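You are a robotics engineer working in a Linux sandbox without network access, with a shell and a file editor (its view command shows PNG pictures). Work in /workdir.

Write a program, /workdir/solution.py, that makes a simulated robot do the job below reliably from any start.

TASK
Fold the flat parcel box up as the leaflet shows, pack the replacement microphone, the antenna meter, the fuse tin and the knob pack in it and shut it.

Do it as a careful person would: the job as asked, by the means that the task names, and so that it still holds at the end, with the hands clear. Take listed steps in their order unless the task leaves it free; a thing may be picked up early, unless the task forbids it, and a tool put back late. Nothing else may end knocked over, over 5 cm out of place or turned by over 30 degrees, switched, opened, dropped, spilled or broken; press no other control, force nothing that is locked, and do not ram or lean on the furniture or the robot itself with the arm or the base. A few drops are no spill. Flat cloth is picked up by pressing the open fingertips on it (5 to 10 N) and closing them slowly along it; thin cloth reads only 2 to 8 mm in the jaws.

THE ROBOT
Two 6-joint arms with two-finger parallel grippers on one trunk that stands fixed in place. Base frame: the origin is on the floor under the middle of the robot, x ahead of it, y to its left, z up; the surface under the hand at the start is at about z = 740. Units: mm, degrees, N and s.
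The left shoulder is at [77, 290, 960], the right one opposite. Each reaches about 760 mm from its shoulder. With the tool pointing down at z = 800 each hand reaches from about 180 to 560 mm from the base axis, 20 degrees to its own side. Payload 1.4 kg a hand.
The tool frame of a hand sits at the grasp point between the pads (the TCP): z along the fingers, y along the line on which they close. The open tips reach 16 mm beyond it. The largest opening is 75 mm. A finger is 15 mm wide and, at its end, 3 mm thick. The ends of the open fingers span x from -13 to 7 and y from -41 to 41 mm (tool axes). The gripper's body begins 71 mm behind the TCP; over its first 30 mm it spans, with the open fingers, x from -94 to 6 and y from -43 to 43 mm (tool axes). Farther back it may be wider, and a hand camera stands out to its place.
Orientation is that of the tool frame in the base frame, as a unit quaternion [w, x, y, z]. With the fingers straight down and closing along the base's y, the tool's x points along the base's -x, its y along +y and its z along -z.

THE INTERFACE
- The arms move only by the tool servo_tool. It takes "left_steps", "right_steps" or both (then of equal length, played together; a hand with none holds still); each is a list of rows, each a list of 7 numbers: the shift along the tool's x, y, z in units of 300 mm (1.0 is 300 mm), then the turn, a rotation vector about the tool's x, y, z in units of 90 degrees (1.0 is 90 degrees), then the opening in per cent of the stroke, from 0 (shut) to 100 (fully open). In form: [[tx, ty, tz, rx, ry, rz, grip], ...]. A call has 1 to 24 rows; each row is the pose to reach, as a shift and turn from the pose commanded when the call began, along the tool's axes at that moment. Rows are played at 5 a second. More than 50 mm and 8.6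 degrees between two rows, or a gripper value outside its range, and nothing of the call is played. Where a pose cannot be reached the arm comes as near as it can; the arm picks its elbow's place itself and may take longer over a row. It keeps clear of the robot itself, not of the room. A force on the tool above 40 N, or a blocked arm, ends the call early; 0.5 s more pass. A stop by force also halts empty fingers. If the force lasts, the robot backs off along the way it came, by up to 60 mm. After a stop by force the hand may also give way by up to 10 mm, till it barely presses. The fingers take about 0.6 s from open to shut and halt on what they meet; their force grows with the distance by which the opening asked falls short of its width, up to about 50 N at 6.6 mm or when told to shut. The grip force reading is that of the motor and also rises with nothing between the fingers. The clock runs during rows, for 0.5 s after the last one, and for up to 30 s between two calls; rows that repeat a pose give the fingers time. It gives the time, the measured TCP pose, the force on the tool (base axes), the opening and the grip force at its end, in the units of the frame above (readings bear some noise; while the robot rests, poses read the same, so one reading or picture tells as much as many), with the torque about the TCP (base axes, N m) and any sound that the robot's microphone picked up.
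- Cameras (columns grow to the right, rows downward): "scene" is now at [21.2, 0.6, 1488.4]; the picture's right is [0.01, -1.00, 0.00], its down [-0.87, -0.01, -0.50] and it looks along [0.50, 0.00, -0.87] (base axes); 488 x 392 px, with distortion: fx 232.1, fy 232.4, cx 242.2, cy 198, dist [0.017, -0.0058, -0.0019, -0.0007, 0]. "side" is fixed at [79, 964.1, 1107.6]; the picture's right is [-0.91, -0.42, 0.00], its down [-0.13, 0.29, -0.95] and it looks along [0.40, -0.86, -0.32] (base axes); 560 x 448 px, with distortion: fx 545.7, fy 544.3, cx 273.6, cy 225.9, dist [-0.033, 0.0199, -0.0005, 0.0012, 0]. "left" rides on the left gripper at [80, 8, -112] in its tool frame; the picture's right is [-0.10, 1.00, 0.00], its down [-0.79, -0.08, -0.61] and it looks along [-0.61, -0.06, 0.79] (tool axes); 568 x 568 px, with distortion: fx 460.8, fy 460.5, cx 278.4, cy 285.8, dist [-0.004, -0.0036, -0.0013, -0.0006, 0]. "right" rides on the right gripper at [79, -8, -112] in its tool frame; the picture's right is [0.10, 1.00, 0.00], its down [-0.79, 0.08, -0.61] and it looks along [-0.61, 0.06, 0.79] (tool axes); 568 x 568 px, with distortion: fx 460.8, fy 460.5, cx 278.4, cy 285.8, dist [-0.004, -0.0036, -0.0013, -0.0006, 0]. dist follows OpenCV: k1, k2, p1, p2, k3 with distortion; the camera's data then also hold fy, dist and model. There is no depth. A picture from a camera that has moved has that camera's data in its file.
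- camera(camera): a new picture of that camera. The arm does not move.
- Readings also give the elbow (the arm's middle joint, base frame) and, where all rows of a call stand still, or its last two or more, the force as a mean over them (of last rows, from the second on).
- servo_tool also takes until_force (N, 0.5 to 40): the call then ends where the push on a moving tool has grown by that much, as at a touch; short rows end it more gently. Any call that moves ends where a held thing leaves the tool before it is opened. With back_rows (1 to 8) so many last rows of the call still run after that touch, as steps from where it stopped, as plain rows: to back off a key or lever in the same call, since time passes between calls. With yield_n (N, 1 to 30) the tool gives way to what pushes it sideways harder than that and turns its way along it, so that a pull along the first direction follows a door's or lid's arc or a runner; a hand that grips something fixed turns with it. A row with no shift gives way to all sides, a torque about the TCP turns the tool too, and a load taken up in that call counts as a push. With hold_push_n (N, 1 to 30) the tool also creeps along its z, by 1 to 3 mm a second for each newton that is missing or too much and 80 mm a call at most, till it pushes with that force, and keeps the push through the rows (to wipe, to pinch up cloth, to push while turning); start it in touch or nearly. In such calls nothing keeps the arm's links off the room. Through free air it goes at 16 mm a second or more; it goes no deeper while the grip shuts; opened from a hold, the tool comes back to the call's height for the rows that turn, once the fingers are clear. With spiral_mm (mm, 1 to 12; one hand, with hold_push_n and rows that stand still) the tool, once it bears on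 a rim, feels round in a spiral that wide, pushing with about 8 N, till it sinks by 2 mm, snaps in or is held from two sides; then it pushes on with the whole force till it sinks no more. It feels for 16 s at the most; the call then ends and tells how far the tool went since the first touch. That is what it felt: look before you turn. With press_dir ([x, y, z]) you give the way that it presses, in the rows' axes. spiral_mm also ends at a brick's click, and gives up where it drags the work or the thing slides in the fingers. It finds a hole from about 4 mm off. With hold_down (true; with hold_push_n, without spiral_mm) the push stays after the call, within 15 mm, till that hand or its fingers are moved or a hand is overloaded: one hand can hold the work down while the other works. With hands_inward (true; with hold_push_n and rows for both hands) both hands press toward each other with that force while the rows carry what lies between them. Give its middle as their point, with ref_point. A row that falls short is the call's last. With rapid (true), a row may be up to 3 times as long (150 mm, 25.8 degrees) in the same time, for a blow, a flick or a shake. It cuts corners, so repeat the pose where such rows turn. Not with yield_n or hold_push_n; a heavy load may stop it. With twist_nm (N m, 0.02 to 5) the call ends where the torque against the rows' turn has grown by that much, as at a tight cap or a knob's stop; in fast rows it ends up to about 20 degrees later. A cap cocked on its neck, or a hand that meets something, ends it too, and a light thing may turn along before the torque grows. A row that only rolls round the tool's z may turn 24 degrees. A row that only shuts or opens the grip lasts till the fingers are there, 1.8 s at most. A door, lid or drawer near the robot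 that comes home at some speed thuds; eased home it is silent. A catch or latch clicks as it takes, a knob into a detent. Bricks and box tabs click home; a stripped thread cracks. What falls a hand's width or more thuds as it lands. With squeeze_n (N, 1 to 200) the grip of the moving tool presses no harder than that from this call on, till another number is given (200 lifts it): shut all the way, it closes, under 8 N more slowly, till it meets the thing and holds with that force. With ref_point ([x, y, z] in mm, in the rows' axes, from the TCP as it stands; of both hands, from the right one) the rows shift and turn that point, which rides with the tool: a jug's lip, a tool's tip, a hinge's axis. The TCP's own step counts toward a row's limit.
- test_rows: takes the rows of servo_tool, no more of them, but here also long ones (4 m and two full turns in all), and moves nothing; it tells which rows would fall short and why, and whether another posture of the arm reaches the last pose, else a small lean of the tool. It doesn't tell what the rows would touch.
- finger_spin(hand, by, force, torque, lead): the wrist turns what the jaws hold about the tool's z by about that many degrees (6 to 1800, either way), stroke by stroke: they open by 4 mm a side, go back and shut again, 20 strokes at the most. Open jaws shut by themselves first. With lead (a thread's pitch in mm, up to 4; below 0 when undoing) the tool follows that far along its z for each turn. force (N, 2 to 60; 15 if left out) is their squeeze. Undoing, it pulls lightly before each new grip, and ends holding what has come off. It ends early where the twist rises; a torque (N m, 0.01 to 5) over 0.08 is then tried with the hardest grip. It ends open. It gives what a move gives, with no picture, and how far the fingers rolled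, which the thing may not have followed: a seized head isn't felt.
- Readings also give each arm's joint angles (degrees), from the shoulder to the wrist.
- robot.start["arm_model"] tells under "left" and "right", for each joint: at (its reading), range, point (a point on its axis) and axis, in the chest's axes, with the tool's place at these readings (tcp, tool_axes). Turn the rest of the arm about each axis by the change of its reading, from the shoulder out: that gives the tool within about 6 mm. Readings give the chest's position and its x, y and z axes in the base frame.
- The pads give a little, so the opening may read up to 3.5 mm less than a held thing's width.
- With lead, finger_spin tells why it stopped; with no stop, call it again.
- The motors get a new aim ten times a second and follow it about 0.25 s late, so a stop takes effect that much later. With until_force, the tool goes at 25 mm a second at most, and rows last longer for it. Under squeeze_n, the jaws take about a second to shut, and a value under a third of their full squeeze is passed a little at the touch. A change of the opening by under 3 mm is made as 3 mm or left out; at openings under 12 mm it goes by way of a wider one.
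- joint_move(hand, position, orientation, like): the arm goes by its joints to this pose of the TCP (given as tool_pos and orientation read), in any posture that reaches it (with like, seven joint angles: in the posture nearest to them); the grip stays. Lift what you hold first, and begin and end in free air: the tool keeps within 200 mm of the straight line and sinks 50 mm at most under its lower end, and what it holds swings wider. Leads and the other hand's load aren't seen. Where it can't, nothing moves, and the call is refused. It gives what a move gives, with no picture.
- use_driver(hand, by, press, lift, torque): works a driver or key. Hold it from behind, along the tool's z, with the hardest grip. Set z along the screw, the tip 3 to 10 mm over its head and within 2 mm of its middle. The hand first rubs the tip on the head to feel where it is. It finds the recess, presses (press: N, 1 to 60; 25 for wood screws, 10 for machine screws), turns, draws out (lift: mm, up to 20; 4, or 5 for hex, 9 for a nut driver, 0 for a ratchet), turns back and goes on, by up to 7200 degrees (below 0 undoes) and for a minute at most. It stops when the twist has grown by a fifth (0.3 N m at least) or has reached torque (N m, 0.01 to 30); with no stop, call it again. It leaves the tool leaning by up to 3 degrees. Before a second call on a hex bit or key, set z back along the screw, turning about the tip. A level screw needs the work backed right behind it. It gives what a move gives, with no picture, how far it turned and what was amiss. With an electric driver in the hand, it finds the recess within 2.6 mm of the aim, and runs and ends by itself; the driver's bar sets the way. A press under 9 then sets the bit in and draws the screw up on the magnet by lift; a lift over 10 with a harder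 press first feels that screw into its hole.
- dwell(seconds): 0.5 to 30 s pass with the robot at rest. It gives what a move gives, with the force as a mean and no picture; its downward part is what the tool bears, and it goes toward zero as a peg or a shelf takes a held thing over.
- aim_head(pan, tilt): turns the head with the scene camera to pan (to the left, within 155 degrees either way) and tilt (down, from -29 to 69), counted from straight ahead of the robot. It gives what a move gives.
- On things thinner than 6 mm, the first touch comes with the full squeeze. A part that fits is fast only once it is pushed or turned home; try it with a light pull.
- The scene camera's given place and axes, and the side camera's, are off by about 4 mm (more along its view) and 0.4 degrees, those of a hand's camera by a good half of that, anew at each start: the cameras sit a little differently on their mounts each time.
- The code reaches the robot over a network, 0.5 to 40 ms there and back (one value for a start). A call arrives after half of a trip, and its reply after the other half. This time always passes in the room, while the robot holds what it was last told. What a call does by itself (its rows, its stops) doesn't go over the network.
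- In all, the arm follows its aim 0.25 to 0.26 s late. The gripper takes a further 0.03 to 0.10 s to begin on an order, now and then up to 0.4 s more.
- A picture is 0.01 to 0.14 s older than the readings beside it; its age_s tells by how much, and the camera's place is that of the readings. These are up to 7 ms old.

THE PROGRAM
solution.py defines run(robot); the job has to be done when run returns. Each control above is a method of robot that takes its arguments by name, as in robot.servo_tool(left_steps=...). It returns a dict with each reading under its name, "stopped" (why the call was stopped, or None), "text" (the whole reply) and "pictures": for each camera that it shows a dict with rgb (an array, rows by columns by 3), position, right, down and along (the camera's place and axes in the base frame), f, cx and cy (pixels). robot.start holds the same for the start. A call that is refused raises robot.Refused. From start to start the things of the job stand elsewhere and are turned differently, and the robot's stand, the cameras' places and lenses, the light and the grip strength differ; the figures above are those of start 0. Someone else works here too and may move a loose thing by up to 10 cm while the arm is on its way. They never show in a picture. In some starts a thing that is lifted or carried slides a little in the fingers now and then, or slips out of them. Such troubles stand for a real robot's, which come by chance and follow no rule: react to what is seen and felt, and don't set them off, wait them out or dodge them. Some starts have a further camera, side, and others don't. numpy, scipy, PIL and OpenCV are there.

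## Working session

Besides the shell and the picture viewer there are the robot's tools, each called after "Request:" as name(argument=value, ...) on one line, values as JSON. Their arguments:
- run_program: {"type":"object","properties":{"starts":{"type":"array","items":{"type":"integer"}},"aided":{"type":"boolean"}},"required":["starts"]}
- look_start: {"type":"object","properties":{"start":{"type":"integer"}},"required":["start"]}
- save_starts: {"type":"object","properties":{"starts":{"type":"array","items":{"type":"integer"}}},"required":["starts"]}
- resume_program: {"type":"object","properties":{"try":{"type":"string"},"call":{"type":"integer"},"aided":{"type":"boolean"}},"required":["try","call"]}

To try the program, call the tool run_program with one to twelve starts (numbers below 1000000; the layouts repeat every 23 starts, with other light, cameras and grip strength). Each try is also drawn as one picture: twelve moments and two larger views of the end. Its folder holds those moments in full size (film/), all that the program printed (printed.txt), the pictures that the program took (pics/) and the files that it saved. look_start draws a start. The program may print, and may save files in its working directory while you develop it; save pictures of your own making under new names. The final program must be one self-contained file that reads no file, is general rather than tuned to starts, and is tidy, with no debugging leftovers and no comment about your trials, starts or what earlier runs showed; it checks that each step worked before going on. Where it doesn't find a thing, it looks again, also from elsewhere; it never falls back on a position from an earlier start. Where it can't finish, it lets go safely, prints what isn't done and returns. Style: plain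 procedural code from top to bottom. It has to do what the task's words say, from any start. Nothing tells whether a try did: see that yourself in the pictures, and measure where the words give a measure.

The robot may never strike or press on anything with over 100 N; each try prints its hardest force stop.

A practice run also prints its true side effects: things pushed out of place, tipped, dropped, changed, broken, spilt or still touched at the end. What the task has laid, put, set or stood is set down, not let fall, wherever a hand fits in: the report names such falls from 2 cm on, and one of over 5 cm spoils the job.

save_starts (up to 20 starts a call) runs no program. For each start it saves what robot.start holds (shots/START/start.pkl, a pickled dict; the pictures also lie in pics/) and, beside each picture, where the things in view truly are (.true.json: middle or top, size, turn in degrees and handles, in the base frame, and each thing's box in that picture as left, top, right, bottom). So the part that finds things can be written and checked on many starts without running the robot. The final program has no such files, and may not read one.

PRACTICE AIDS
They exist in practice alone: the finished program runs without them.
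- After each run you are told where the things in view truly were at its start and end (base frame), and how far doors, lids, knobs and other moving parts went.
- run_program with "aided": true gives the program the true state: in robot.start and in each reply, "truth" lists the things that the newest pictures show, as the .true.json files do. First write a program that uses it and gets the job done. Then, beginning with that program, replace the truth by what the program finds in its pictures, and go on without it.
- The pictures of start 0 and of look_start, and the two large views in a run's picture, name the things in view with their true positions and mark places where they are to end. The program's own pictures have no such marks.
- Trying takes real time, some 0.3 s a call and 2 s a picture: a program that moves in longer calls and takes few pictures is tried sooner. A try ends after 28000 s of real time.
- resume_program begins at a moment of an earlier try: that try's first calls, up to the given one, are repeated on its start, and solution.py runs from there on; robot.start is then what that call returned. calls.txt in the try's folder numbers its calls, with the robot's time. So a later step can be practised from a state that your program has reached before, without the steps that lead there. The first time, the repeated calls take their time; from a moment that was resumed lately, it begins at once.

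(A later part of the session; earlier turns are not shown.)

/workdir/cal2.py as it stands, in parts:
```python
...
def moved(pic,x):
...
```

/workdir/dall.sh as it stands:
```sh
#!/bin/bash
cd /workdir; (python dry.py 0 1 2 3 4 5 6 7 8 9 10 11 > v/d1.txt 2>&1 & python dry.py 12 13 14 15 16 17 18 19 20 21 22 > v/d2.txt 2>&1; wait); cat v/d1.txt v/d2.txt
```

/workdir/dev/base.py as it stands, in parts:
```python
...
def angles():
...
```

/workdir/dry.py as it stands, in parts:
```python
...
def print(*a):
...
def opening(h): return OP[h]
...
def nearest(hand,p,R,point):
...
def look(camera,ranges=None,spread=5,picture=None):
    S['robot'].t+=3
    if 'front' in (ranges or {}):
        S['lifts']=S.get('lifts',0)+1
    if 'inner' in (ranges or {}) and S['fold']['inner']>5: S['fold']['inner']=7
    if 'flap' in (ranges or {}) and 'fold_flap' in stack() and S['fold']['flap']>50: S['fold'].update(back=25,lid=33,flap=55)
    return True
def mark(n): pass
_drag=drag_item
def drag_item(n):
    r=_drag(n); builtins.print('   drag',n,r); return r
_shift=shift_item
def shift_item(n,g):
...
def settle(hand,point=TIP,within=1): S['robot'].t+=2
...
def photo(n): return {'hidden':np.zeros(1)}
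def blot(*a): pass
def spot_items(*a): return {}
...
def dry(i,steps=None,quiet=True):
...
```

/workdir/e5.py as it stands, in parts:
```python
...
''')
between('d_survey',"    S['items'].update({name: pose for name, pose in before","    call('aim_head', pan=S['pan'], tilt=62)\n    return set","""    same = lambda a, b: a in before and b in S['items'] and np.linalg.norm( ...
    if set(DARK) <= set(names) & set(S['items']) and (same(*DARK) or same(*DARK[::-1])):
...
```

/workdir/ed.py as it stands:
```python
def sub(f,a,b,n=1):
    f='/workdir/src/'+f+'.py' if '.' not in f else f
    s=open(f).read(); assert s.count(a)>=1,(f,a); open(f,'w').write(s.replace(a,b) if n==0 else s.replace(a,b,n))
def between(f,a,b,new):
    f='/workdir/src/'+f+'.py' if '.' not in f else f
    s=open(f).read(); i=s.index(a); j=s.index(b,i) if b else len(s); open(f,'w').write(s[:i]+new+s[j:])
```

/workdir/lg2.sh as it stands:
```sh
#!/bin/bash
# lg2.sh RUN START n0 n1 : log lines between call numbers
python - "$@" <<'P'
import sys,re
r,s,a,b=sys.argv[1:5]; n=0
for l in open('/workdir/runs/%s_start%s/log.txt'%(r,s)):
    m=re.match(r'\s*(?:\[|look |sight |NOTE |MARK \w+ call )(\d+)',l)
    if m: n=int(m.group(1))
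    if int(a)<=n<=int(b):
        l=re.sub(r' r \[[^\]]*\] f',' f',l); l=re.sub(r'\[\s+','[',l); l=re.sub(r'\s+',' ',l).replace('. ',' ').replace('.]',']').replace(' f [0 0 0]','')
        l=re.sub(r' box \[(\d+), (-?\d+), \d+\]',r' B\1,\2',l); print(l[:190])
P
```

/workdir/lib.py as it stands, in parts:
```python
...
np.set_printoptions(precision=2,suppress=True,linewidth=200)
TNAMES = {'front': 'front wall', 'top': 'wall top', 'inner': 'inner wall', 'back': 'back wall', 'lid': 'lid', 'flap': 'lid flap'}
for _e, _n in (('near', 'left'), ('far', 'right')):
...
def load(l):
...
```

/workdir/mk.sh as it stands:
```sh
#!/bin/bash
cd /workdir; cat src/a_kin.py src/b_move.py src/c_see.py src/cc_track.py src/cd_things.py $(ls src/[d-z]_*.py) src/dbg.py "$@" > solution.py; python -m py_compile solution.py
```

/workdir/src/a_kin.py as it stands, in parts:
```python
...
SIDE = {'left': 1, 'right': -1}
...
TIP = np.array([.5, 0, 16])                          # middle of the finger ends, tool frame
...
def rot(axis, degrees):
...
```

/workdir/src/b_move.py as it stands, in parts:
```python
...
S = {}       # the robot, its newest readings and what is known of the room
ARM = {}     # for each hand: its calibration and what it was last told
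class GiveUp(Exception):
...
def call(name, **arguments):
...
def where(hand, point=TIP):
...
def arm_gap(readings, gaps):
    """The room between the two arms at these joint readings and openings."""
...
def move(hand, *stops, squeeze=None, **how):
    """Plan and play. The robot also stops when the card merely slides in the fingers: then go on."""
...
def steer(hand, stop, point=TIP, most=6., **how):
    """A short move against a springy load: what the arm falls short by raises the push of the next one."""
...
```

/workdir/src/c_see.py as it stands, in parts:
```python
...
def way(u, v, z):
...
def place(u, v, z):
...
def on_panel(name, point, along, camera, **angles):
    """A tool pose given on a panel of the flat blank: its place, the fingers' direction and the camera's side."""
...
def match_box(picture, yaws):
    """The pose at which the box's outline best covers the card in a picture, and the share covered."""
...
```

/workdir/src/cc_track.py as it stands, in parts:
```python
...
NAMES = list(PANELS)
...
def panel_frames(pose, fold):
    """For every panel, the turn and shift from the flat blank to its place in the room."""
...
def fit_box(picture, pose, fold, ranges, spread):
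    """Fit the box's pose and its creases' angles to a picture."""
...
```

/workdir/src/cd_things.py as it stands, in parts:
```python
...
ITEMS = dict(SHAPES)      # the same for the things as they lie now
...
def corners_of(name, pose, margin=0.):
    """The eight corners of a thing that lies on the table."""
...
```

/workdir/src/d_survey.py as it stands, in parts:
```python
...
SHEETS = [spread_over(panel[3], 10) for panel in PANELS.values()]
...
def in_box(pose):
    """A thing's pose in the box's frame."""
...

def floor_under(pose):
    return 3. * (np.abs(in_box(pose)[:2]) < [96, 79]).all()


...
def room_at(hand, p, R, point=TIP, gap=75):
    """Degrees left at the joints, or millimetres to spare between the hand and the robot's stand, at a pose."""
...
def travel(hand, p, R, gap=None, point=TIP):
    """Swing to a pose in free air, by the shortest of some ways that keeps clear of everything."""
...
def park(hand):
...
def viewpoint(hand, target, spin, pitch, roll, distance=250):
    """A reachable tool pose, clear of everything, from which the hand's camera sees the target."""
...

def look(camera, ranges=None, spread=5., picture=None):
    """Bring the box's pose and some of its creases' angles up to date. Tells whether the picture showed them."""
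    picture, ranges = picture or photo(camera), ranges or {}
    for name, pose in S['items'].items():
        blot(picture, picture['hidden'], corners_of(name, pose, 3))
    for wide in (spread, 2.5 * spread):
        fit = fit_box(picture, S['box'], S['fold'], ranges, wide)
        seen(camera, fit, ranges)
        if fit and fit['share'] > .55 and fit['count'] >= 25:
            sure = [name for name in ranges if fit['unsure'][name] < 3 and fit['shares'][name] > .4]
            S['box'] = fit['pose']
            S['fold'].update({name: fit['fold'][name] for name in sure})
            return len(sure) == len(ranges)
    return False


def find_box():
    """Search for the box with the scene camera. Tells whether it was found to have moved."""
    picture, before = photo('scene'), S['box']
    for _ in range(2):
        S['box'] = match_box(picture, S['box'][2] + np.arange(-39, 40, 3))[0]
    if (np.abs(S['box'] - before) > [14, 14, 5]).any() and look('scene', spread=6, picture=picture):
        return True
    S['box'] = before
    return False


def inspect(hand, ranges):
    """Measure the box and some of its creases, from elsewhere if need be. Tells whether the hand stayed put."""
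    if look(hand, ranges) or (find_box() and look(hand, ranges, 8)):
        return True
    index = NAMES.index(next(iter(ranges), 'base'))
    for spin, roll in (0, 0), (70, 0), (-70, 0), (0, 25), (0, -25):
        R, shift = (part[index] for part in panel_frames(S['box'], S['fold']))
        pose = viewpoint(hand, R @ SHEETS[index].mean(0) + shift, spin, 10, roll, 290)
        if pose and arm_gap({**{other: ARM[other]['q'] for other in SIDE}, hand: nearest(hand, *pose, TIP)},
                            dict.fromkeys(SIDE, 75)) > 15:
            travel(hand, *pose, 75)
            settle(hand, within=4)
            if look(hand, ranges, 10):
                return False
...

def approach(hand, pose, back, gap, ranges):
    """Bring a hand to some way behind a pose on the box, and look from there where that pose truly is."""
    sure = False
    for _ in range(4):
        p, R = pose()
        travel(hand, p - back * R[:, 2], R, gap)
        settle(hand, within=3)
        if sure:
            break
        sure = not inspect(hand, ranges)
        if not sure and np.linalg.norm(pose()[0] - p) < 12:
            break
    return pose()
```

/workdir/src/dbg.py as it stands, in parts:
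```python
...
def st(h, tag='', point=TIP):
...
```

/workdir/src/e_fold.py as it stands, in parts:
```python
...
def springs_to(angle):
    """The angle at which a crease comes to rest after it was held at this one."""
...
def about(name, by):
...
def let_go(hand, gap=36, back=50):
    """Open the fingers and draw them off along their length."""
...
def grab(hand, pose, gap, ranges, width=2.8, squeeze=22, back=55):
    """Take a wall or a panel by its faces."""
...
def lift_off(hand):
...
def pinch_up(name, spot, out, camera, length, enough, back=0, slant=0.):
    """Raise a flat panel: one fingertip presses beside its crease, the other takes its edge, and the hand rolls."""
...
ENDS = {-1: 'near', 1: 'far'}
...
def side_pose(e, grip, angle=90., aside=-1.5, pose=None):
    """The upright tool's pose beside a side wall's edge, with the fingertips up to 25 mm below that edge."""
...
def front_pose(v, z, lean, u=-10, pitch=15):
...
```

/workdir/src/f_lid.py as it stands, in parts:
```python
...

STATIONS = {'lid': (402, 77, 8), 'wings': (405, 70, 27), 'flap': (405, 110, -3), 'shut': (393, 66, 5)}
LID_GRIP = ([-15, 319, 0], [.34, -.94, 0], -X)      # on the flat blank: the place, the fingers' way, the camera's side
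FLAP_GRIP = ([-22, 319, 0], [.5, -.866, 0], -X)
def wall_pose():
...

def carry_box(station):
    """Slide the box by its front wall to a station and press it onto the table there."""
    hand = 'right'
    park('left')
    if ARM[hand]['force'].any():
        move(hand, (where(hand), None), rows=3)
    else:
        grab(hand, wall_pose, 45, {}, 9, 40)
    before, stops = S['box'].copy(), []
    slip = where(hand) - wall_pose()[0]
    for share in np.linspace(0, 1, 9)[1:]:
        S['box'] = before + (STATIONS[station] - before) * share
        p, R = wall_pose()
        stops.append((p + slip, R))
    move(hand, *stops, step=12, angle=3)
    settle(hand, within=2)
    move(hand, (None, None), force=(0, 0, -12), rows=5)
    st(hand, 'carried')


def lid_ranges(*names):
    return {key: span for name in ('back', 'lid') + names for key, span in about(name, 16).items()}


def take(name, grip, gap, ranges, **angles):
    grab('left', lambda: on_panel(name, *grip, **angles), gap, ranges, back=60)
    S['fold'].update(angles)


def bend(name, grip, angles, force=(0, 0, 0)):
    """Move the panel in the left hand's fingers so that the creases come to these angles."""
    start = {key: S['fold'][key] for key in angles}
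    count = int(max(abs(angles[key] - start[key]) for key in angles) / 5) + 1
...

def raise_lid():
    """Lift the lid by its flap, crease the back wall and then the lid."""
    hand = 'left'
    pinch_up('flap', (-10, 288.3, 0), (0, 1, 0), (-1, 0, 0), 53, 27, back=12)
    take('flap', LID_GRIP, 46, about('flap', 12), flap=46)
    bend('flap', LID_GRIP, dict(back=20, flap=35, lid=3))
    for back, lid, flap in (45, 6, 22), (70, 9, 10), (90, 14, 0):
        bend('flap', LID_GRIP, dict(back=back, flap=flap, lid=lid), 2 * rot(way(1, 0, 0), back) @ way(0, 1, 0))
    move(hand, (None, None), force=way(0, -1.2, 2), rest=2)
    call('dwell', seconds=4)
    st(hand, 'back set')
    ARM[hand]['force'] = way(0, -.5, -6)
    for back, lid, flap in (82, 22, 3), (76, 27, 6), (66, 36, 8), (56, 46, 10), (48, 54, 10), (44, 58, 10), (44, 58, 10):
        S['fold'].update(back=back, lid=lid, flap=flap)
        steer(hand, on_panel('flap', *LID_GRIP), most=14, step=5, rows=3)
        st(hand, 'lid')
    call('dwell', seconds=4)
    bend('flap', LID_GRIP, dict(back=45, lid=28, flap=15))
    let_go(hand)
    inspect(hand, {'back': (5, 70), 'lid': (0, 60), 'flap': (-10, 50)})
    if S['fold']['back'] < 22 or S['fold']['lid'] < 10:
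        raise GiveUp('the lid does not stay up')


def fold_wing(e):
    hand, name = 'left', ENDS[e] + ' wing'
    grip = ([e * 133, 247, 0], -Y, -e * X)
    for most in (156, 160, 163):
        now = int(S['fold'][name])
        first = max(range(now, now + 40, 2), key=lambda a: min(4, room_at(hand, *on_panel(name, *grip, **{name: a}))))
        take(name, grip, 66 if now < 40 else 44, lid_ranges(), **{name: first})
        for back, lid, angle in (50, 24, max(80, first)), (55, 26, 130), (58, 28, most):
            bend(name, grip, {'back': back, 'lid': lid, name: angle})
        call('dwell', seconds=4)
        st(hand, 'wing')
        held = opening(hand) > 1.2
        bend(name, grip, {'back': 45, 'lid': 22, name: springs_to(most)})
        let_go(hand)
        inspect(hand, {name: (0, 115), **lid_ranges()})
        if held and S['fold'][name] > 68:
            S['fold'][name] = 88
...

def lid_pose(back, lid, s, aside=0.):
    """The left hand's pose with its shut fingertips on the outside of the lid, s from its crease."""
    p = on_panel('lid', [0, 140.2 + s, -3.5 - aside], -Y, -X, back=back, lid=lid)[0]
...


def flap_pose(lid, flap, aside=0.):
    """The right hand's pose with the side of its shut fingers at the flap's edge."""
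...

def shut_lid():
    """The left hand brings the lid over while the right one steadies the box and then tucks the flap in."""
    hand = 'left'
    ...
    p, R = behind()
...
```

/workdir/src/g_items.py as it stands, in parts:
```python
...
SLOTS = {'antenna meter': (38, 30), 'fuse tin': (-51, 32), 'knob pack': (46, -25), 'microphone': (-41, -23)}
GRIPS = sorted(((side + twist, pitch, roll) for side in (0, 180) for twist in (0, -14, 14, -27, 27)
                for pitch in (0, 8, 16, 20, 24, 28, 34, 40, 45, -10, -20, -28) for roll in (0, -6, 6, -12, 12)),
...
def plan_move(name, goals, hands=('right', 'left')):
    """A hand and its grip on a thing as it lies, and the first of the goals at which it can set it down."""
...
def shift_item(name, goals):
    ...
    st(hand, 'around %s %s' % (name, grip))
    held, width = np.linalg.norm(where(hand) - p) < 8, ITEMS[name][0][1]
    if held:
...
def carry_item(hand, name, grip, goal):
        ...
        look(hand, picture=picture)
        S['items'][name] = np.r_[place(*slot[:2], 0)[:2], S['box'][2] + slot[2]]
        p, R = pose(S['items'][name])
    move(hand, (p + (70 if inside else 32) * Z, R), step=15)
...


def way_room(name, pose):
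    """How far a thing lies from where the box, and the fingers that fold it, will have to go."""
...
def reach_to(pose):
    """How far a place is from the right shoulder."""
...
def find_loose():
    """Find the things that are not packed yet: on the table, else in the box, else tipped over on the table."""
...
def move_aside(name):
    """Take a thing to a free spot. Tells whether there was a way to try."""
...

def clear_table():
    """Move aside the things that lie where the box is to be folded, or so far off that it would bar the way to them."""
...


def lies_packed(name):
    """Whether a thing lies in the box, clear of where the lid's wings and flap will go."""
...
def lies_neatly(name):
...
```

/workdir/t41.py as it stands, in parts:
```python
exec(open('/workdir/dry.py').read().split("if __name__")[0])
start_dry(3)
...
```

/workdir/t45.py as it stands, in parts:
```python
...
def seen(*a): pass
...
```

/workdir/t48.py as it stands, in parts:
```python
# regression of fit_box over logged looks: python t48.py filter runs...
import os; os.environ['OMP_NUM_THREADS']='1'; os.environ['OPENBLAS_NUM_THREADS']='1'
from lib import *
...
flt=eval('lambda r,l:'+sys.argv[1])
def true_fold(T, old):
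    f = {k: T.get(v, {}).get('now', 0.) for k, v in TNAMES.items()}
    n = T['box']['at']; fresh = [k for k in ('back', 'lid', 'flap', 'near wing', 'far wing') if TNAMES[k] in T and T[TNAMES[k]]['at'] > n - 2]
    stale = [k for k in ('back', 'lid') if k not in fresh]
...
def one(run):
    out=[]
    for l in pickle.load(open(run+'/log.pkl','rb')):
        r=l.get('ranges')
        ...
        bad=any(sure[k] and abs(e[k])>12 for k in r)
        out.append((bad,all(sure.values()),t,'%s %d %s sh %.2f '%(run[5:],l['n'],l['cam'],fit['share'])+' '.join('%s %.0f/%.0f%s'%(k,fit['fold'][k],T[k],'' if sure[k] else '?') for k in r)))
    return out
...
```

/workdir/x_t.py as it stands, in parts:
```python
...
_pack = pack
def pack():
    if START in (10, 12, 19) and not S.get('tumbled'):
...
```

View /workdir/v/a.png

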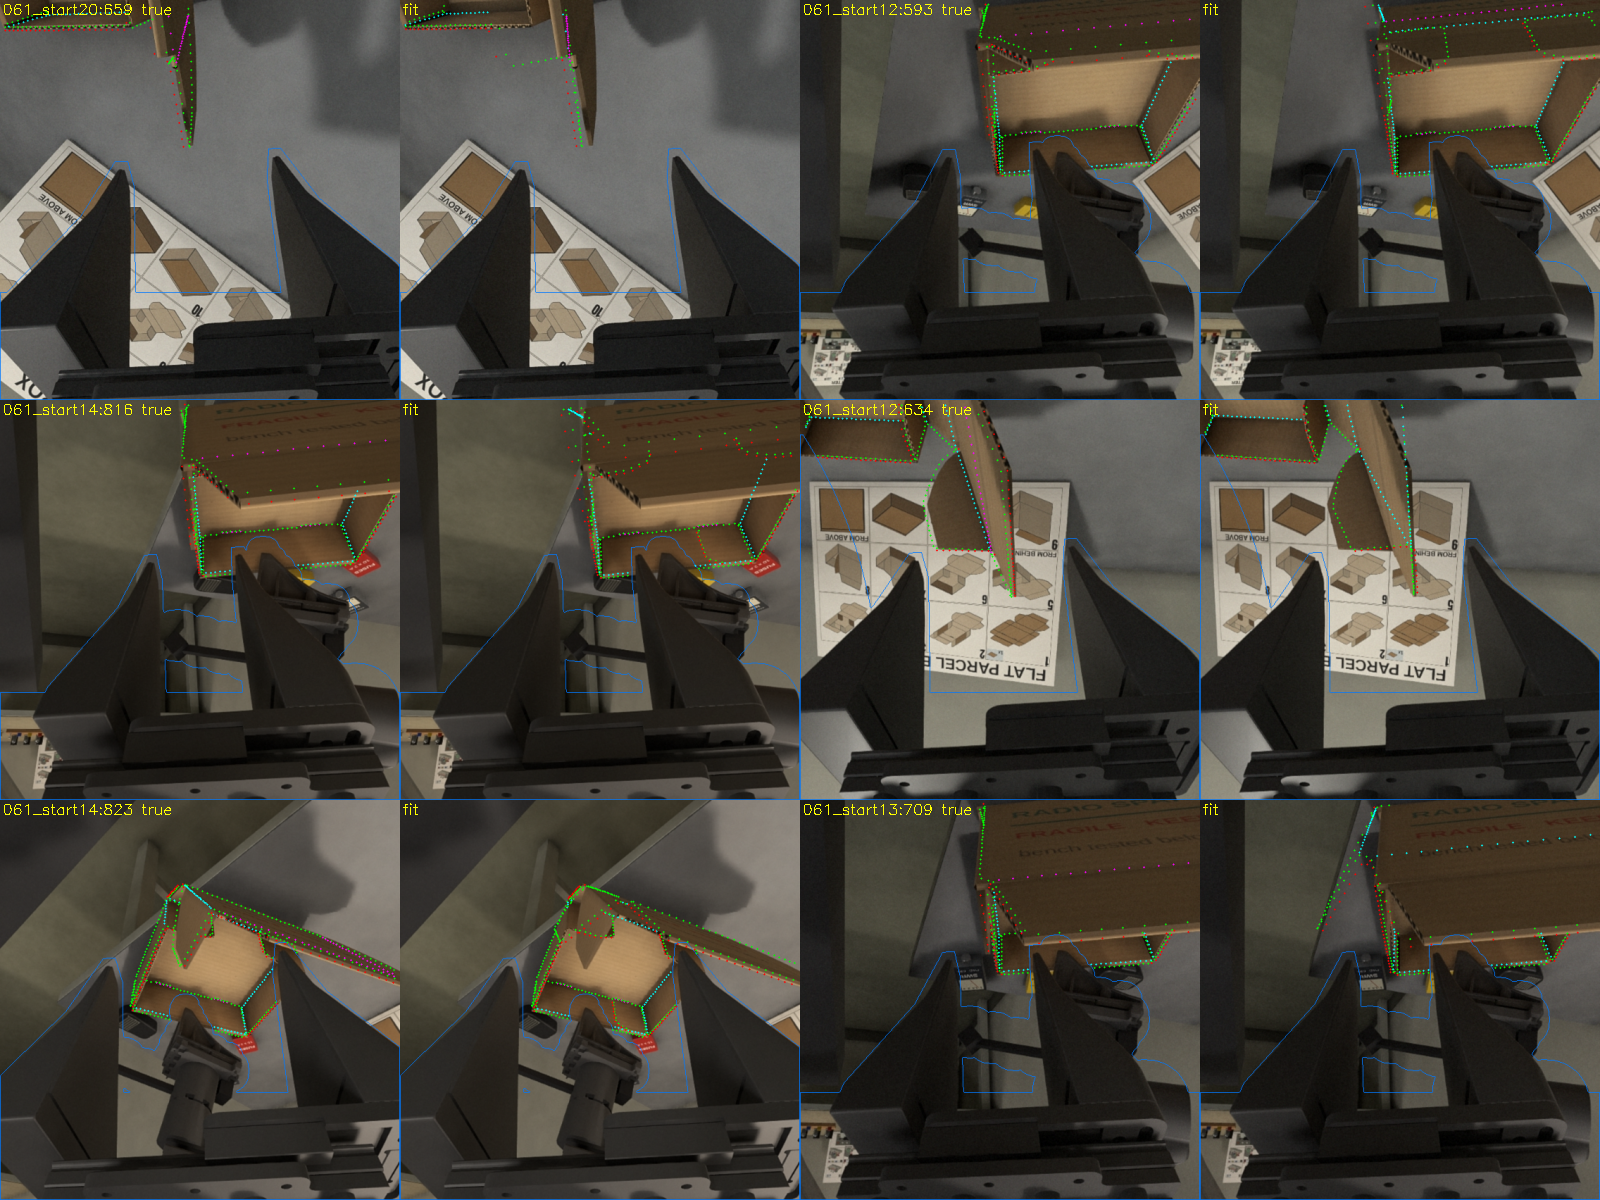

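```bash
cd /workdir; cat > t52.py <<'E'
from lib import *
src=open('t48.py').read(); exec(src[src.index('def true_fold'):src.index('def one')])
for run in sorted(glob.glob('runs/06[01]*')):
    out=[]
    for l in pickle.load(open(run+'/log.pkl','rb')):
        r=l.get('ranges')
        if r and 'back' in r:
            S['box']=l['box']; T=true_fold(l['truth'],l['fold']); fl=l['truth']['lid flap']['at']>l['truth']['box']['at']-1
            out.append('%s:%d,%d,%d%s'%(''.join(k[0] for k in r if k not in('back','lid')).upper() or '-',T['back'],T['lid'],T['flap'],'' if fl else '?'))
    if out: print(run[5:],' '.join(out))
E
python t52.py; ./lg2.sh 061 12 561 660 | cut -c1-170
```

```text
060_start0 F:45,25,14 -:44,23,14 N:43,25,-4 -:44,22,-4 F:43,25,-4 F:42,24,-4 F:42,24,-4 F:24,29,57
060_start1 F:44,26,15 -:45,24,15 N:41,26,-4 N:41,26,-4 -:43,23,-4 -:41,25,-4 F:43,26,-4 F:42,26,-4 F:42,26,-4 F:24,33,56
060_start14 F:44,23,15 -:44,21,15 N:44,22,-4 N:45,19,-4 -:47,17,-4 F:44,21,-4 F:40,21,-4 F:27,28,58
060_start16 F:44,25,15 -:45,23,15 -:45,22,15 N:43,23,-4 -:45,20,-4 F:40,25,-4 F:41,24,-4 F:26,28,59
060_start18 F:44,26,15 -:45,23,15 N:41,25,-4 -:44,21,-4 F:43,26,-4 F:44,25,-4 F:25,32,58
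060_start2 F:44,24,16 -:43,23,16 N:43,22,-4 -:46,18,-4 F:42,23,-4 F:41,24,-4 F:25,29,58
060_start21 F:44,26,15 -:44,24,15 N:41,26,4 N:40,27,4 -:43,24,4 F:43,27,-4 F:43,26,-4 F:25,31,58
060_start3 F:44,26,14 -:45,23,14 N:41,25,-4 -:44,22,-4 F:43,26,-4 F:42,25,-4 F:25,30,58
060_start4 F:43,25,15 -:44,23,15 N:42,25,-4 -:44,22,-4 F:43,25,-4 F:42,25,-4 F:24,30,58
060_start5 F:43,26,15 -:43,25,15 N:42,26,-4 -:45,22,-4 F:41,26,-4 F:43,26,-4 F:42,26,-4 F:25,31,58
060_start6 F:42,26,18 -:42,26,18 -:44,22,18 N:42,25,-4 -:45,22,-4 F:42,26,-4 F:38,31,-4 F:24,32,58
060_start7 F:44,25,15 -:45,22,15 -:45,22,15 N:43,24,-4 -:45,21,-4 F:41,24,-4 F:41,26,-4 F:41,26,-4 F:24,32,57
061_start11 F:39,3,19
061_start12 F:44,23,15 -:43,22,15 N:42,21,-4 -:46,17,-4 -:43,20,-4 F:43,23,-4 F:42,23,-4 F:26,28,58
061_start13 F:44,27,14 -:43,26,14 N:43,27,-4 N:43,27,-4 N:43,24,-4? N:43,39,-4? N:43,42,-4? N:43,42,-4?
061_start14 F:44,25,15 -:43,24,15 N:43,24,-4 N:44,22,-4 -:42,24,-4 N:36,30,-4 N:38,27,-4 -:39,26,-4 F:43,24,-4 F:41,26,-4 F:25,30,58
061_start15 F:43,24,15 -:46,20,15 N:41,26,4 N:41,26,4 N:41,22,4? N:41,22,4? N:38,22,4?
061_start19 F:44,26,15 -:44,24,15 N:43,25,-4 -:46,22,-4 F:40,26,-4 F:40,27,-4 F:40,27,-4 F:24,31,59
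061_start20 F:44,23,16 -:44,20,16 N:42,23,-4 -:45,20,-4 F:42,25,-4 F:43,22,-4 F:26,28,58
061_start22 F:44,27,14 -:45,24,14 N:40,26,4 -:43,23,4 F:43,27,-4 F:42,28,-4 F:24,31,58
061_start8 F:44,28,13 -:44,26,13 -:44,26,13 N:43,28,-4 N:43,28,-4 N:47,20,-4? N:43,22,-4? N:43,22,-4? N:43,22,-4? N:44,26,-4 N:33,22,-4?
061_start9 F:44,26,14 -:45,24,14 N:42,26,-4 N:42,26,-4 N:43,24,-4? N:43,24,-4? N:43,37,-4? N:43,39,-4?
 look 561 left moved [4.5 2.2 1.8] share 0.85 n 214 err [5.9 -7.3 -0.1] back 45/45 u1.1 s0.7 lid 22/23 u1.2 s0.7 flap 16/15 u1.2 s0.6 
[570] carried r [-18.7 -70.1 34.8] e [-3.6 0.7 -4.9] f [0 0 -12] op 9.0 36.9 BW=43 L=23? B399,76 27 0 
 look 576 left moved [0.5 2.3 0.2] share 0.98 n 56 err [6.4 -3.3 0.3] back 45/44 u2.2 s1.0 lid 21/23 u2.5 s1.0 
[582] around l [-133.2 166.4 140.7] e [-0.2 1.6 -2.1] op 66.9 0.0 B399,76 27 0 
[583] gripped l [-136 166.1 140.5] e [-3 1.2 -2.3] op 2.3 28.7 B399,76 27 0 
[587] wing l [-58.4 101.8 158.3] e [-4.8 -0.2 -2.8] op 2.3 29.5 LLW=153 L=26 LF=-25 B399,76 27 0 
 look 593 left moved [-2.7 -2.7 -0.2] share 0.74 n 237 err [3.8 -6 0 ] NW 91/89 u1.7 s0.8 back 44/43 u1.2 s0.4 lid 11/22 u2.9 s0.8 
 look 598 left moved [-0 -0.4 -0.5] share 0.79 n 54 err [3.8 -6.4 -0.5] back 41/46 u3.3 s0.8 lid 24/18 u3.8 s0.8 
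 look 604 left moved [5.1 0 0.2] share 0.90 n 304 err [8.9 -6.4 -0.3] back 44/44 u1.1 s0.8 lid 21/21 u1.1 s0.8 
[611] around l [133.1 167.5 141.7] e [0.1 -1.1 1.3] op 67.6 0.1 LLW=88? L=21 LF=-4 B399,76 27 0 
[612] gripped l [132.4 169.9 138.1] e [-0.6 1.4 -2.3] op 2.5 19.5 L=23 B399,76 27 0 
[616] wing l [45.6 105.3 158.8] e [-8 3.3 -2.3] op 2.8 21.4 L=30 LF=-14 RLW=153 B399,76 27 0 
 look 621 left moved [-4.5 -0.9 0.3] share 0.83 n 263 err [4.2 -7.6 0.6] FW 80/88 u1.1 s0.7 back 44/43 u1.0 s0.6 lid 18/24 u1.0 s0.6 
[630] carried r [-19.3 -74.6 35.1] e [-3.3 -2.4 -4.1] f [0 0 -12] op 9.0 36.5 BW=41 L=23? LF=-4? RLW=88? B400,117 -3 0 
 look 634 left moved [2.9 2.2 -0.2] share 0.90 n 198 err [7.5 -5 0.1] back 42/42 u1.1 s0.8 lid 24/23 u1.4 s0.8 flap -3/-4 u0.9 s0.8 
[636] around l [-21.9 202.1 203.4] e [0.1 1.5 -0.6] op 67.6 0.1 B400,117 -3 0 
[637] gripped l [-22.3 201.8 201.7] e [-0.3 1.2 -2.3] op 2.3 22.5 LF=-2 B400,117 -3 0 
[640] flap l [-29.5 234.8 121 ] e [-7.5 1.8 -2.7] f [-0 3 1] op 2.5 23.0 LF=104 B401,117 -3 0 
 look 647 left moved [-4.4 0.5 -0.5] share 0.92 n 163 err [2.8 -4.3 -0.2] back 28/26 u1.2 s0.9 lid 25/28 u1.6 s0.9 flap 64/59 u1.0 s1.0 
[656] carried r [-17.1 -77.9 35.5] e [-3.9 -2.8 -4 ] f [0 0 -12] op 9.0 37.1 BW=25 L=28? LF=58? B393,67 4 0 
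MARK pack call 660 t 1081.0 
 spot fuse tin [605.1 -184.3 45 ] 0.97 
 spot knob pack [495.1 -188.3 177 ] 1.04 
 spot microphone [271.1 -166.3 283 ] 0.78 
 spot antenna meter [367.1 -202.3 268 ] 0.64 
```

```bash
cd /workdir; cat > t53.py <<'E'
import os; os.environ['OMP_NUM_THREADS']='1'; os.environ['OPENBLAS_NUM_THREADS']='1'
from lib import *
from multiprocessing import Pool
cv2.setNumThreads(1)
src=open('t48.py').read(); exec(src[src.index('def true_fold'):src.index('def one')])
def one(run):
    out=[]; k=0; last=None
    for l in pickle.load(open(run+'/log.pkl','rb')):
        r=l.get('ranges')
        if not r or 'back' not in r or l['cam']!='left': continue
        k+=1; key=tuple(r)
        if k==1 or key==last: continue
        last=key
        p=load(l); T=true_fold(l['truth'],l['fold']); S['fold']=dict(l['fold']); S['items']=l['items']
        if T['flap']>40: continue
        if np.linalg.norm(np.array(l['truth']['box']['centre'][:2])-S['box'][:2])>25: continue
        S['fold'].update(back=43,lid=24)
        if abs(S['fold']['near wing'])>30: S['fold']['flap']=-3
        for w in ('near wing','far wing'):
            if S['fold'][w]>30: S['fold'][w]=89
        r={**r,**about('back',8),**about('lid',8)}
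        if 'flap' in r: r.update(about('flap',25))
        for name,pose in S['items'].items(): blot(p,p['hidden'],corners_of(name,pose,3))
        fit=fit_box(p,S['box'],S['fold'],r,5.)
        if not fit: continue
        e={k:fit['fold'][k]-T[k] for k in r}
        sure={k: fit['unsure'][k]<3 and fit['shares'][k]>.4 and fit['share']>.55 for k in r}
        bad=any(sure[k] and abs(e[k])>(15 if 'wing' in k else 7) for k in r)
        out.append((bad,all(sure.values()),'%s %d %s sh %.2f '%(run[5:],l['n'],l['cam'],fit['share'])+' '.join('%s %.0f/%.0f%s'%(k,fit['fold'][k],T[k],'' if sure[k] else '?(%.1f %.1f)'%(fit['unsure'][k],fit['shares'][k])) for k in r)))
    return out
runs=sorted(glob.glob('runs/06[01]*'))
with Pool(2) as P: res=sum(P.map(one,runs,1),[])
for bad,sure,s in res:
    if bad or not sure: print('BAD' if bad else '   ',s)
print(len(res),'bad',sum(r[0] for r in res),'unsure',sum(not r[1] for r in res))
E
time python t53.py
```

```text
BAD 060_start0 694 left sh 0.71 far wing 80/89 back 44/43 lid 16/25
BAD 060_start1 693 left sh 0.71 far wing 79/89 back 43/43 lid 18/27
    060_start16 597 left sh 0.85 back 44/45 lid 27/23?(3.2 0.8)
BAD 060_start18 799 left sh 0.71 far wing 78/89 back 46/43 lid 15/26
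BAD 060_start3 789 left sh 0.66 far wing 81/89 back 45/44 lid 15/26
BAD 060_start5 634 left sh 0.67 far wing 81/89 back 42/41 lid 18/26
    061_start14 849 left sh 0.66 near wing 89/90 back 43/37?(1.9 0.3) lid 22/31?(2.3 0.3)
    061_start15 693 left sh 0.82 near wing 88/90 back 40/41 lid 26/26?(3.8 0.7)
BAD 061_start19 623 left sh 0.66 far wing 82/89 back 42/41 lid 18/26
    061_start8 589 left sh 0.95 back 45/45?(3.1 1.0) lid 27/27?(3.3 1.0)
    061_start9 627 left sh 0.59 near wing 61/88?(12.5 0.4) back 45/43 lid 30/27
95 bad 6 unsure 5
real	2m7.056s
user	4m7.041s
sys	0m1.073s
```

```bash
cd /workdir; cat > e11.py <<'E'
from ed import *
# --- look / find_box / inspect
between('d_survey', 'def look(camera', 'def approach', '''def look(camera, ranges=None, spread=5., picture=None):
    """Bring the box's pose and some of its creases' angles up to date. Tells whether the picture showed them."""
    picture, ranges = picture or photo(camera), ranges or {}
    for name, pose in S['items'].items():
        blot(picture, picture['hidden'], corners_of(name, pose, 3))
    for wide in (spread, 2.5 * spread):
        fit = fit_box(picture, S['box'], S['fold'], ranges, wide)
        seen(camera, fit, ranges)
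        S['lost'] = not fit or fit['share'] < .55 or fit['count'] < 25
        if not S['lost']:
            sure = [name for name in ranges if fit['unsure'][name] < 3.6 and fit['shares'][name] > .4]
            S['box'] = fit['pose']
            S['fold'].update({name: fit['fold'][name] for name in sure})
            return len(sure) == len(ranges)
    return False


def find_box():
    """With both hands out of the way, see with the scene camera whether the box has been moved."""
    for hand in SIDE:
        park(hand)
    picture, before = photo('scene'), S['box']
    for _ in range(2):
        S['box'] = match_box(picture, before[2] + np.arange(-39, 40, 3))[0]
    fits = [fit_box(picture, pose, S['fold'], {}, 6) for pose in (before, S['box'])]
    old, new = (fit['count'] if fit else 0 for fit in fits)
    print('   find_box', before, S['box'], old, new)
    S['box'] = fits[1]['pose'] if new > 1.15 * old else before


def inspect(hand, ranges):
    """Measure the box and some of its creases, from elsewhere if need be. Tells whether the hand stayed put."""
    if look(hand, ranges):
        return True
    idle, = set(SIDE) - {hand}
    if S['lost'] and opening(idle) > 12:
        find_box()
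    index = NAMES.index(next(iter(ranges), 'base'))
    for spin, roll in (0, 0), (70, 0), (-70, 0), (0, 25), (0, -25):
        R, shift = (part[index] for part in panel_frames(S['box'], S['fold']))
        pose = viewpoint(hand, R @ SHEETS[index].mean(0) + shift, spin, 10, roll, 290)
        if pose and arm_gap({idle: ARM[idle]['q'], hand: nearest(hand, *pose, TIP)}, dict.fromkeys(SIDE, 75)) > 25:
            travel(hand, *pose, 75)
            settle(hand, within=4)
            if look(hand, ranges, 10):
                return False
    park(hand)
    if not look('scene', ranges, 20) and S['lost']:
        raise GiveUp('the box was lost from sight')
    return False


''')
# --- lid
between('f_lid', 'def carry_box', 'def take(', '''def carry_box(station):
    """Slide the box by its front wall to a station and press it onto the table there."""
    hand = 'right'
    park('left')
    if ARM[hand]['force'].any():
        move(hand, (where(hand), None), rows=3)
    else:
        grab(hand, wall_pose, 45, {}, 9, 40)
    before, stops = S['box'].copy(), []
    slip = where(hand) - wall_pose()[0]
    load = {name: in_box(pose) for name, pose in S['items'].items() if floor_under(pose)}
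    for share in np.linspace(0, 1, 9)[1:]:
        S['box'] = before + (STATIONS[station] - before) * share
        p, R = wall_pose()
        stops.append((p + slip, R))
    move(hand, *stops, step=12, angle=3)
    S['items'].update({name: from_box(*spot) for name, spot in load.items()})
    settle(hand, within=2)
    move(hand, (None, None), force=(0, 0, -12), rows=5)
    st(hand, 'carried')


def put_box(station):
    carry_box(station)
    let_go('right', 36, 60)


def lid_ranges(by):
    return {**about('back', by), **about('lid', by)}


''')
sub('d_survey', "def floor_under", '''def from_box(u, v, yaw):
    return np.r_[place(u, v, 0)[:2], S['box'][2] + yaw]


def floor_under''')
between('f_lid', 'def raise_lid', 'def lid_pose', '''def raise_lid():
    """Lift the lid by its flap, crease the back wall and then the lid."""
    hand = 'left'
    for _ in range(4):
        if S['fold']['back'] < 10:
            pinch_up('flap', (-10, 288.3, 0), (0, 1, 0), (-1, 0, 0), 53, 27, back=12)
            take('flap', LID_GRIP, 46, about('flap', 12), flap=max(46, S['fold']['flap']))
            bend('flap', LID_GRIP, dict(back=20, flap=35, lid=3))
        else:
            take('flap', LID_GRIP, 60, {**lid_ranges(10), **about('flap', 15)})
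        for back, lid, flap in (45, 6, 22), (70, 9, 10), (90, 14, 0):
            bend('flap', LID_GRIP, dict(back=back, flap=flap, lid=lid), 2 * rot(way(1, 0, 0), back) @ way(0, 1, 0))
        move(hand, (None, None), force=way(0, -1.2, 2), rest=2)
        call('dwell', seconds=4)
        st(hand, 'back set')
        ARM[hand]['force'] = way(0, -.5, -6)
        for back, lid, flap in (82, 22, 3), (76, 27, 6), (66, 36, 8), (56, 46, 10), (48, 54, 10), (44, 58, 10):
            S['fold'].update(back=back, lid=lid, flap=flap)
            steer(hand, on_panel('flap', *LID_GRIP), most=14, step=5, rows=3)
            st(hand, 'lid')
        for _ in range(6):
            short = -steer(hand, on_panel('flap', *LID_GRIP), most=17, step=5, rows=3)[2]
            st(hand, 'lid')
            if short < 1.5:
                break
        call('dwell', seconds=4)
        bend('flap', LID_GRIP, dict(back=45, lid=28, flap=15))
        let_go(hand)
        inspect(hand, {'back': (-3, 70), 'lid': (0, 60), 'flap': (-10, 50)})
        if S['fold']['back'] > 30 and S['fold']['lid'] > 14:
            return
    raise GiveUp('the lid does not stay up')


def fold_wing(e):
    """Fold a wing far over the lid. The hand brushes the flap back flat as it does so."""
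    hand, name = 'left', ENDS[e] + ' wing'
    grip = ([e * 133, 247, 0], -Y, -e * X)
    for most in (156, 158, 160, 160):
        now = int(S['fold'][name])
        first = max(range(now, now + 40, 2), key=lambda a: min(4, room_at(hand, *on_panel(name, *grip, **{name: a}))))
        take(name, grip, 66, lid_ranges(8), **{name: first})
        for back, lid, angle in (50, 24, max(80, first)), (55, 26, 130), (58, 28, most):
            bend(name, grip, {'back': back, 'lid': lid, name: angle})
        call('dwell', seconds=4)
        st(hand, 'wing')
        held = opening(hand) > 1.2
        bend(name, grip, {'back': 45, 'lid': 22, name: springs_to(most)})
        let_go(hand)
        S['fold']['flap'] = -3
        (look if held else inspect)(hand, {name: (0, 115), **lid_ranges(8)})
        if held and S['fold'][name] > 58:
            S['fold'].update({'back': 44, 'lid': 23, name: 88})
            return
    raise GiveUp('the %s does not stay in' % name)


def fold_flap():
    hand = 'left'
    for _ in range(3):
        take('flap', FLAP_GRIP, 66, {**lid_ranges(8), **about('flap', 20)})
        bend('flap', FLAP_GRIP, dict(back=20, flap=max(50, S['fold']['flap']), lid=24))
        bend('flap', FLAP_GRIP, dict(back=13, flap=104, lid=24), way(0, 3, 1))
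        call('dwell', seconds=4)
        st(hand, 'flap')
        bend('flap', FLAP_GRIP, dict(back=30, lid=30, flap=58))
        let_go(hand)
        inspect(hand, {**lid_ranges(16), 'flap': (0, 80)})
        if S['fold']['flap'] > 40:
            return
    raise GiveUp('the flap does not stay in')


def fold_lid():
    carry_box('lid')
    raise_lid()
    carry_box('wings')
    for e in ENDS:
        fold_wing(e)
    carry_box('flap')
    fold_flap()
    put_box('shut')


''')
between('f_lid', 'def shut_lid', None, '''def push_lid(back, lid, s, **how):
    """Push the lid, s from its crease, to these angles. Tells whether it gave way."""
    miss = np.linalg.norm(steer('left', lid_pose(back, lid, s), **how))
    st('left', 'push %d %d' % (back, lid))
    return miss < 13


def bring_lid_over(back, lid):
    """With the right hand as a stop for the box, push the lid half over. Tells whether its wings went in."""
    move('right', approach('right', lambda: front_pose(-92, 50, 40, 0), 40, 0, {}), step=10)
    settle('right', within=2)
    move('right', front_pose(-82.5, 50, 40, 0), step=3)
    st('right', 'stop')
    p, R = lid_pose(back, lid, 25, 8)
    travel('left', p - 45 * R[:, 2], R, 0)
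    move('left', (p, R), step=10)
    settle('left', within=2)
    raised = min(lid + 9, 58)
    return (all(push_lid(*angles, 25, step=8) for angles in np.linspace((back, lid), (90, raised), 6)) and
            all(push_lid(90, *stop, step=6) for stop in zip(np.linspace(raised, 58, 6), (28, 40, 55, 70, 85, 95))))


def tuck_flap():
    """The right hand guides the flap in behind the front wall as the left one presses the lid down."""
    hand = 'right'
    S['fold'].update(back=90, lid=58)
    move(hand, front_pose(-125, 60, 40, 0), flap_pose(58, S['fold']['flap'], 35), step=12)
    settle(hand, within=3)
    look(hand, {**about('lid', 12), **about('flap', 20)}, 3)
    flap = S['fold']['flap']
    move(hand, flap_pose(58, flap, 8), step=12)
    for angle in np.linspace(flap, 106, 7):
        steer(hand, flap_pose(58, angle), step=4)
    st(hand, 'flap')
    for lid in 62, 66, 70, 74:
        push_lid(90, lid, 95, step=4)
        steer(hand, front_pose(-66, 77, 6, 0), step=4)
    move(hand, front_pose(-120, 82, 15, 0), step=8)
    if not all(push_lid(90, lid, 100, most=12, step=4) for lid in (80, 85, 88, 90, 90)):
        return False
    call('dwell', seconds=4)
    S['fold'].update(lid=90, flap=90)
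    return True


def spread_sides():
    """Draw the side walls outward, in case one leans in and stands in the way of a wing."""
    hand = 'right'
    for e in ENDS:
        pose = lambda aside=0.: side_pose(e, (-1, -25), aside=aside)
        grab(hand, pose, 30, {}, squeeze=30)
        move(hand, (None, None), force=-12 * Z, rows=4)
        move(hand, pose(4), force=way(3 * e, 0, -12), rows=5, rest=2)
        st(hand, 'spread')
        let_go(hand, 24, 60)


def shut_lid():
    ranges = {'back': (10, 92), 'lid': (10, 95)}
    for _ in range(4):
        back, lid = S['fold']['back'], S['fold']['lid']
        wings_in = bring_lid_over(back, lid)
        down = wings_in and tuck_flap()
        if down:
            lift_off('left')
        else:
            move('left', (where('left'), None), rows=3)
            move('right', front_pose(-130, 75, 30, 0), step=10)
            move('left', lid_pose(90, min(lid + 9, 58), 28, 10), lid_pose(back, lid, 25, 10), step=10)
            let_go('left', 0, 45)
            S['fold'].update(back=45, lid=lid + 20 * wings_in, flap=65)
        for hand in SIDE:
            park(hand)
        if not look('scene', ranges, 8):
            find_box()
            inspect('left', ranges)
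        print('   shut', down, S['fold']['back'], S['fold']['lid'])
        if down and S['fold']['back'] + S['fold']['lid'] > 171:
            return
        if not wings_in:
            spread_sides()
        put_box('shut')
    raise GiveUp('the lid does not stay shut')
''')
E
python e11.py
cat > t54.py <<'E'
import os; os.environ['OMP_NUM_THREADS']='1'
from lib import *
for run in sorted(glob.glob('runs/06[01]*')):
    L=[l for l in pickle.load(open(run+'/log.pkl','rb')) if l['tag']=='end' and l['cam']=='scene']
    for l in L:
        p=load(l); T=dict(S['fold']); S['fold']=dict(l['fold']); S['fold'].update(back=90,lid=90,flap=90)
        fit=fit_box(p,S['box'],S['fold'],{'back': (10, 92), 'lid': (10, 95)},8.)
        print(run[5:],'share %.2f n %d'%(fit['share'],fit['count']),fit['pose']-S['box'],' '.join('%s %.0f/%.0f u%.1f s%.1f'%(k,fit['fold'][k],T[k],fit['unsure'][k],fit['shares'][k]) for k in ('back','lid')))
E
python t54.py
```

```text
060_start0 share 0.98 n 268 [ 7.74  2.79 -0.22] back 93/90 u1.0 s1.0 lid 86/90 u1.4 s1.0
060_start1 share 0.99 n 280 [0.44 3.72 0.6 ] back 92/88 u1.0 s1.0 lid 85/92 u1.6 s1.0
060_start16 share 0.98 n 271 [3.13 3.13 0.54] back 92/89 u0.9 s1.0 lid 85/91 u1.5 s1.0
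060_start18 share 0.98 n 315 [ 5.51  1.51 -0.05] back 92/88 u0.8 s1.0 lid 84/92 u1.4 s1.0
060_start2 share 0.99 n 277 [-0.58 -2.92 -0.07] back 92/90 u0.9 s1.0 lid 84/91 u1.4 s1.0
060_start21 share 0.99 n 312 [4.67 3.73 0.22] back 91/88 u0.8 s1.0 lid 86/92 u1.3 s1.0
060_start3 share 0.99 n 308 [-1.44  1.34  0.68] back 91/88 u1.1 s1.0 lid 85/92 u1.7 s1.0
060_start4 share 0.98 n 298 [1.51 0.65 0.43] back 90/88 u1.0 s1.0 lid 87/92 u1.4 s1.0
060_start5 share 0.98 n 272 [ 2.65  2.4  -0.03] back 94/90 u1.1 s1.0 lid 84/90 u1.7 s1.0
060_start6 share 0.99 n 313 [-0.67  1.56  0.02] back 90/88 u1.0 s1.0 lid 87/93 u1.6 s1.0
060_start7 share 0.96 n 296 [-0.72  7.65 -0.22] back 91/90 u1.1 s1.0 lid 86/91 u1.6 s1.0
061_start12 share 0.98 n 309 [3.18 3.93 0.3 ] back 91/89 u0.9 s1.0 lid 85/92 u1.3 s1.0
061_start14 share 0.95 n 502 [0.41 0.43 3.2 ] back 36/62 u1.9 s0.9 lid 19/24 u2.3 s1.0
061_start19 share 0.97 n 274 [-0.7   2.88 -0.37] back 92/90 u1.1 s1.0 lid 84/91 u1.7 s1.0
061_start20 share 0.98 n 267 [ 1.46  0.83 -0.21] back 93/89 u1.2 s1.0 lid 83/91 u1.8 s1.0
061_start22 share 0.93 n 289 [-2.15 -0.66 -0.86] back 93/89 u1.0 s1.0 lid 85/91 u1.6 s1.0
```

```bash
cd /workdir; cat > e12.py <<'E'
from ed import *
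sub('f_lid', "if down and S['fold']['back'] + S['fold']['lid'] > 171:", "if S['fold']['back'] + S['fold']['lid'] > 168:")
sub('g_items', "held, width = np.linalg.norm(where(hand) - p) < 8, ITEMS[name][0][1]", "held, width = np.linalg.norm((where(hand) - p) / [8, 8, 11]) < 1, ITEMS[name][0][1]")
sub('g_items', """        S['items'][name] = np.r_[place(*slot[:2], 0)[:2], S['box'][2] + slot[2]]
""", """        S['items'][name] = from_box(*slot)
""")
between('g_items', 'def clear_table', 'def lies_packed', '''def slots(name):
    return [from_box(*SLOTS[name], flip) for flip in (0, 180)]


def packable(name):
    """Whether a thing could be packed from where it lies, once the box stands folded at its station."""
    now = {key: S[key] for key in ('box', 'fold', 'items')}
    S.update(box=np.array(STATIONS['shut'], float), fold=READY, items={name: S['items'][name]})
    choice = plan_move(name, slots(name), ('right',))
    S.update(now)
    return choice is not None


def clear_table():
    """Move aside the things that lie where the box is to be folded, or where it would bar the way to them."""
    for attempt in range(12):
        find_loose()
        names = sorted(ITEMS, key=lambda name: S['items'][name][1])
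        barring = [name for name in names if way_room(name, S['items'][name]) < 14]
        far = [name for name in names if name not in barring and attempt < 5
               and reach_to(S['items'][name]) > 560 and not packable(name)]
        if any([move_aside(name) for name in barring + far]):
            continue
        if not barring:
            return
        if not any(drag_item(name) for name in barring):
            break
    raise GiveUp('there is no room to fold the box')


''')
between('g_items', 'def pack():', None, '''def free_up(names):
    """Bring one of these things to a better place, with the box out of the way if need be."""
    if any(move_aside(name) for name in names):
        return True
    put_box('aside')
    moved = any(move_aside(name) for name in names) or any(drag_item(name) for name in names)
    put_box('shut')
    return moved


def pack():
    find_loose()
    tries = dict.fromkeys(SLOTS, 0)
    for _ in range(20):
        loose = sorted((name for name in SLOTS if name not in S['packed']), key=lambda name: -floor_under(S['items'][name]))
        if not loose:
            park('right')
            strays = spot_items(photo('scene'), list(ITEMS))
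            if not strays:
                return
            S['items'].update(strays)
            S['packed'] -= set(strays)
            continue
        name = next((name for name in loose if plan_move(name, slots(name), ('right',))), None)
        if name is None:
            if not free_up(loose):
                break
        elif not shift_item(name, slots(name)):
            find_loose()
        for name in [name for name in loose if floor_under(S['items'][name])]:
            tries[name] += 1
            if lies_packed(name) and (lies_neatly(name) or tries[name] > 2 or not plan_move(name, slots(name), ('right',))):
                S['packed'].add(name)
    raise GiveUp('not all the things could be packed')
''')
sub('f_lid', "'shut': (393, 66, 5)}", "'shut': (393, 66, 5),\n            'aside': (380, 150, 0)}")
sub('g_items', "GRIPS = sorted", """READY = {**dict.fromkeys(NAMES[1:], 90), 'back': 25, 'lid': 30, 'flap': 58}       # the box when it is packed
GRIPS = sorted""")
E
python e12.py; python - <<'E'
import re
s=open('/workdir/dry.py').read()
s=s.replace("def mark(n): pass","def mark(n): pass\n_fu=free_up\ndef free_up(n):\n    builtins.print('   free_up',n); return _fu(n)")
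s=s.replace("    S['robot'].t+=3\n","    S['robot'].t+=3; S['lost']=False\n")
open('/workdir/dry.py','w').write(s)
E
time ./dall.sh | cut -c1-330
```

```text
0 t=1215 calls=445 cpu=8  pack stand=15
1 t=1205 calls=443 cpu=8  lift_front items=-2
2 t=1209 calls=440 cpu=8  slide_blank -eased=0
3 t=1255 calls=464 cpu=9  
4 t=1162 calls=425 cpu=8  
5 t=1208 calls=440 cpu=8  slide_blank -eased=0
   aside knob pack False ('right', (180, 40, 0)) [634. -25.  20.] [ 420. -124.    0.]
6 t=1232 calls=457 cpu=9  pinch_up stand=14
7 t=1212 calls=445 cpu=8  
8 t=1188 calls=436 cpu=8  pack stand=15
   free_up ['microphone']
9 t=1209 calls=443 cpu=9  sweep_side.t leaf=23 | sweep_side leaf=0 | pinch_up.t leaf=20 | pinch_up leaf=-8 | hold_down stand=10 | crease_top.t stand=5
10 t=1179 calls=428 cpu=8  pinch_up leaf=18
11 t=1263 calls=473 cpu=10  pinch_up stand=2 | hold_down stand=10 | crease_top.t stand=5
12 t=1169 calls=426 cpu=7  pinch_up stand=14
13 t=1245 calls=461 cpu=8  slide_blank stand=8
   aside antenna meter False ('right', (14, 40, -12)) [ 684. -102.  158.] [ 592. -148.  210.]
   aside fuse tin False ('left', (180, 45, 0)) [649.  29. -52.] [607.  -4.   0.]
   aside fuse tin False ('right', (180, 40, 0)) [607.  -4.   0.] [ 502. -148.   90.]
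14 t=1361 calls=520 cpu=11  slide_blank -eased=0 | lift_front items=0
   aside fuse tin False ('right', (207, 45, -6)) [625.  15. -36.] [560. -52.   0.]
15 t=1239 calls=459 cpu=9  clear_table leaf=17
16 t=1202 calls=442 cpu=9  lift_front items=0
17 t=1232 calls=458 cpu=9  lift_front items=-2 | pack.t stand=11
   aside fuse tin False ('left', (0, 40, -6)) [608. 115.  93.] [555. -40. 180.]
18 t=1287 calls=479 cpu=10  lift_front items=0
19 t=1166 calls=425 cpu=8  pinch_up stand=2 | hold_down stand=10 | crease_top.t stand=5
   aside fuse tin False ('right', (0, 45, 0)) [622.  25. 196.] [ 448. -184.  180.]
20 t=1272 calls=471 cpu=9  slide_blank -eased=0 | lift_front items=0
21 t=1244 calls=461 cpu=9  slide_blank stand=11 | lift_front items=-3 | pack stand=15
   aside knob pack False ('left', (27, 45, -6)) [627.  59.  75.] [592.  -4. 180.]
   aside knob pack False ('right', (0, 34, 0)) [592.  -4. 180.] [ 607. -160.  180.]
22 t=1304 calls=490 cpu=11  lift_front items=0
real	1m46.477s
user	3m30.174s
sys	0m0.097s
```

```bash
cd /workdir; ./mk.sh; grep MARK runs/061_start11/log.txt
```

```text
MARK clear_table call 68 t 95.7
MARK fold_sides call 189 t 251.8
MARK fold_ears call 393 t 556.4
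MARK fold_front call 503 t 757.3
MARK lifted call 536 t 809.1
MARK fold_lid call 617 t 931.9
```

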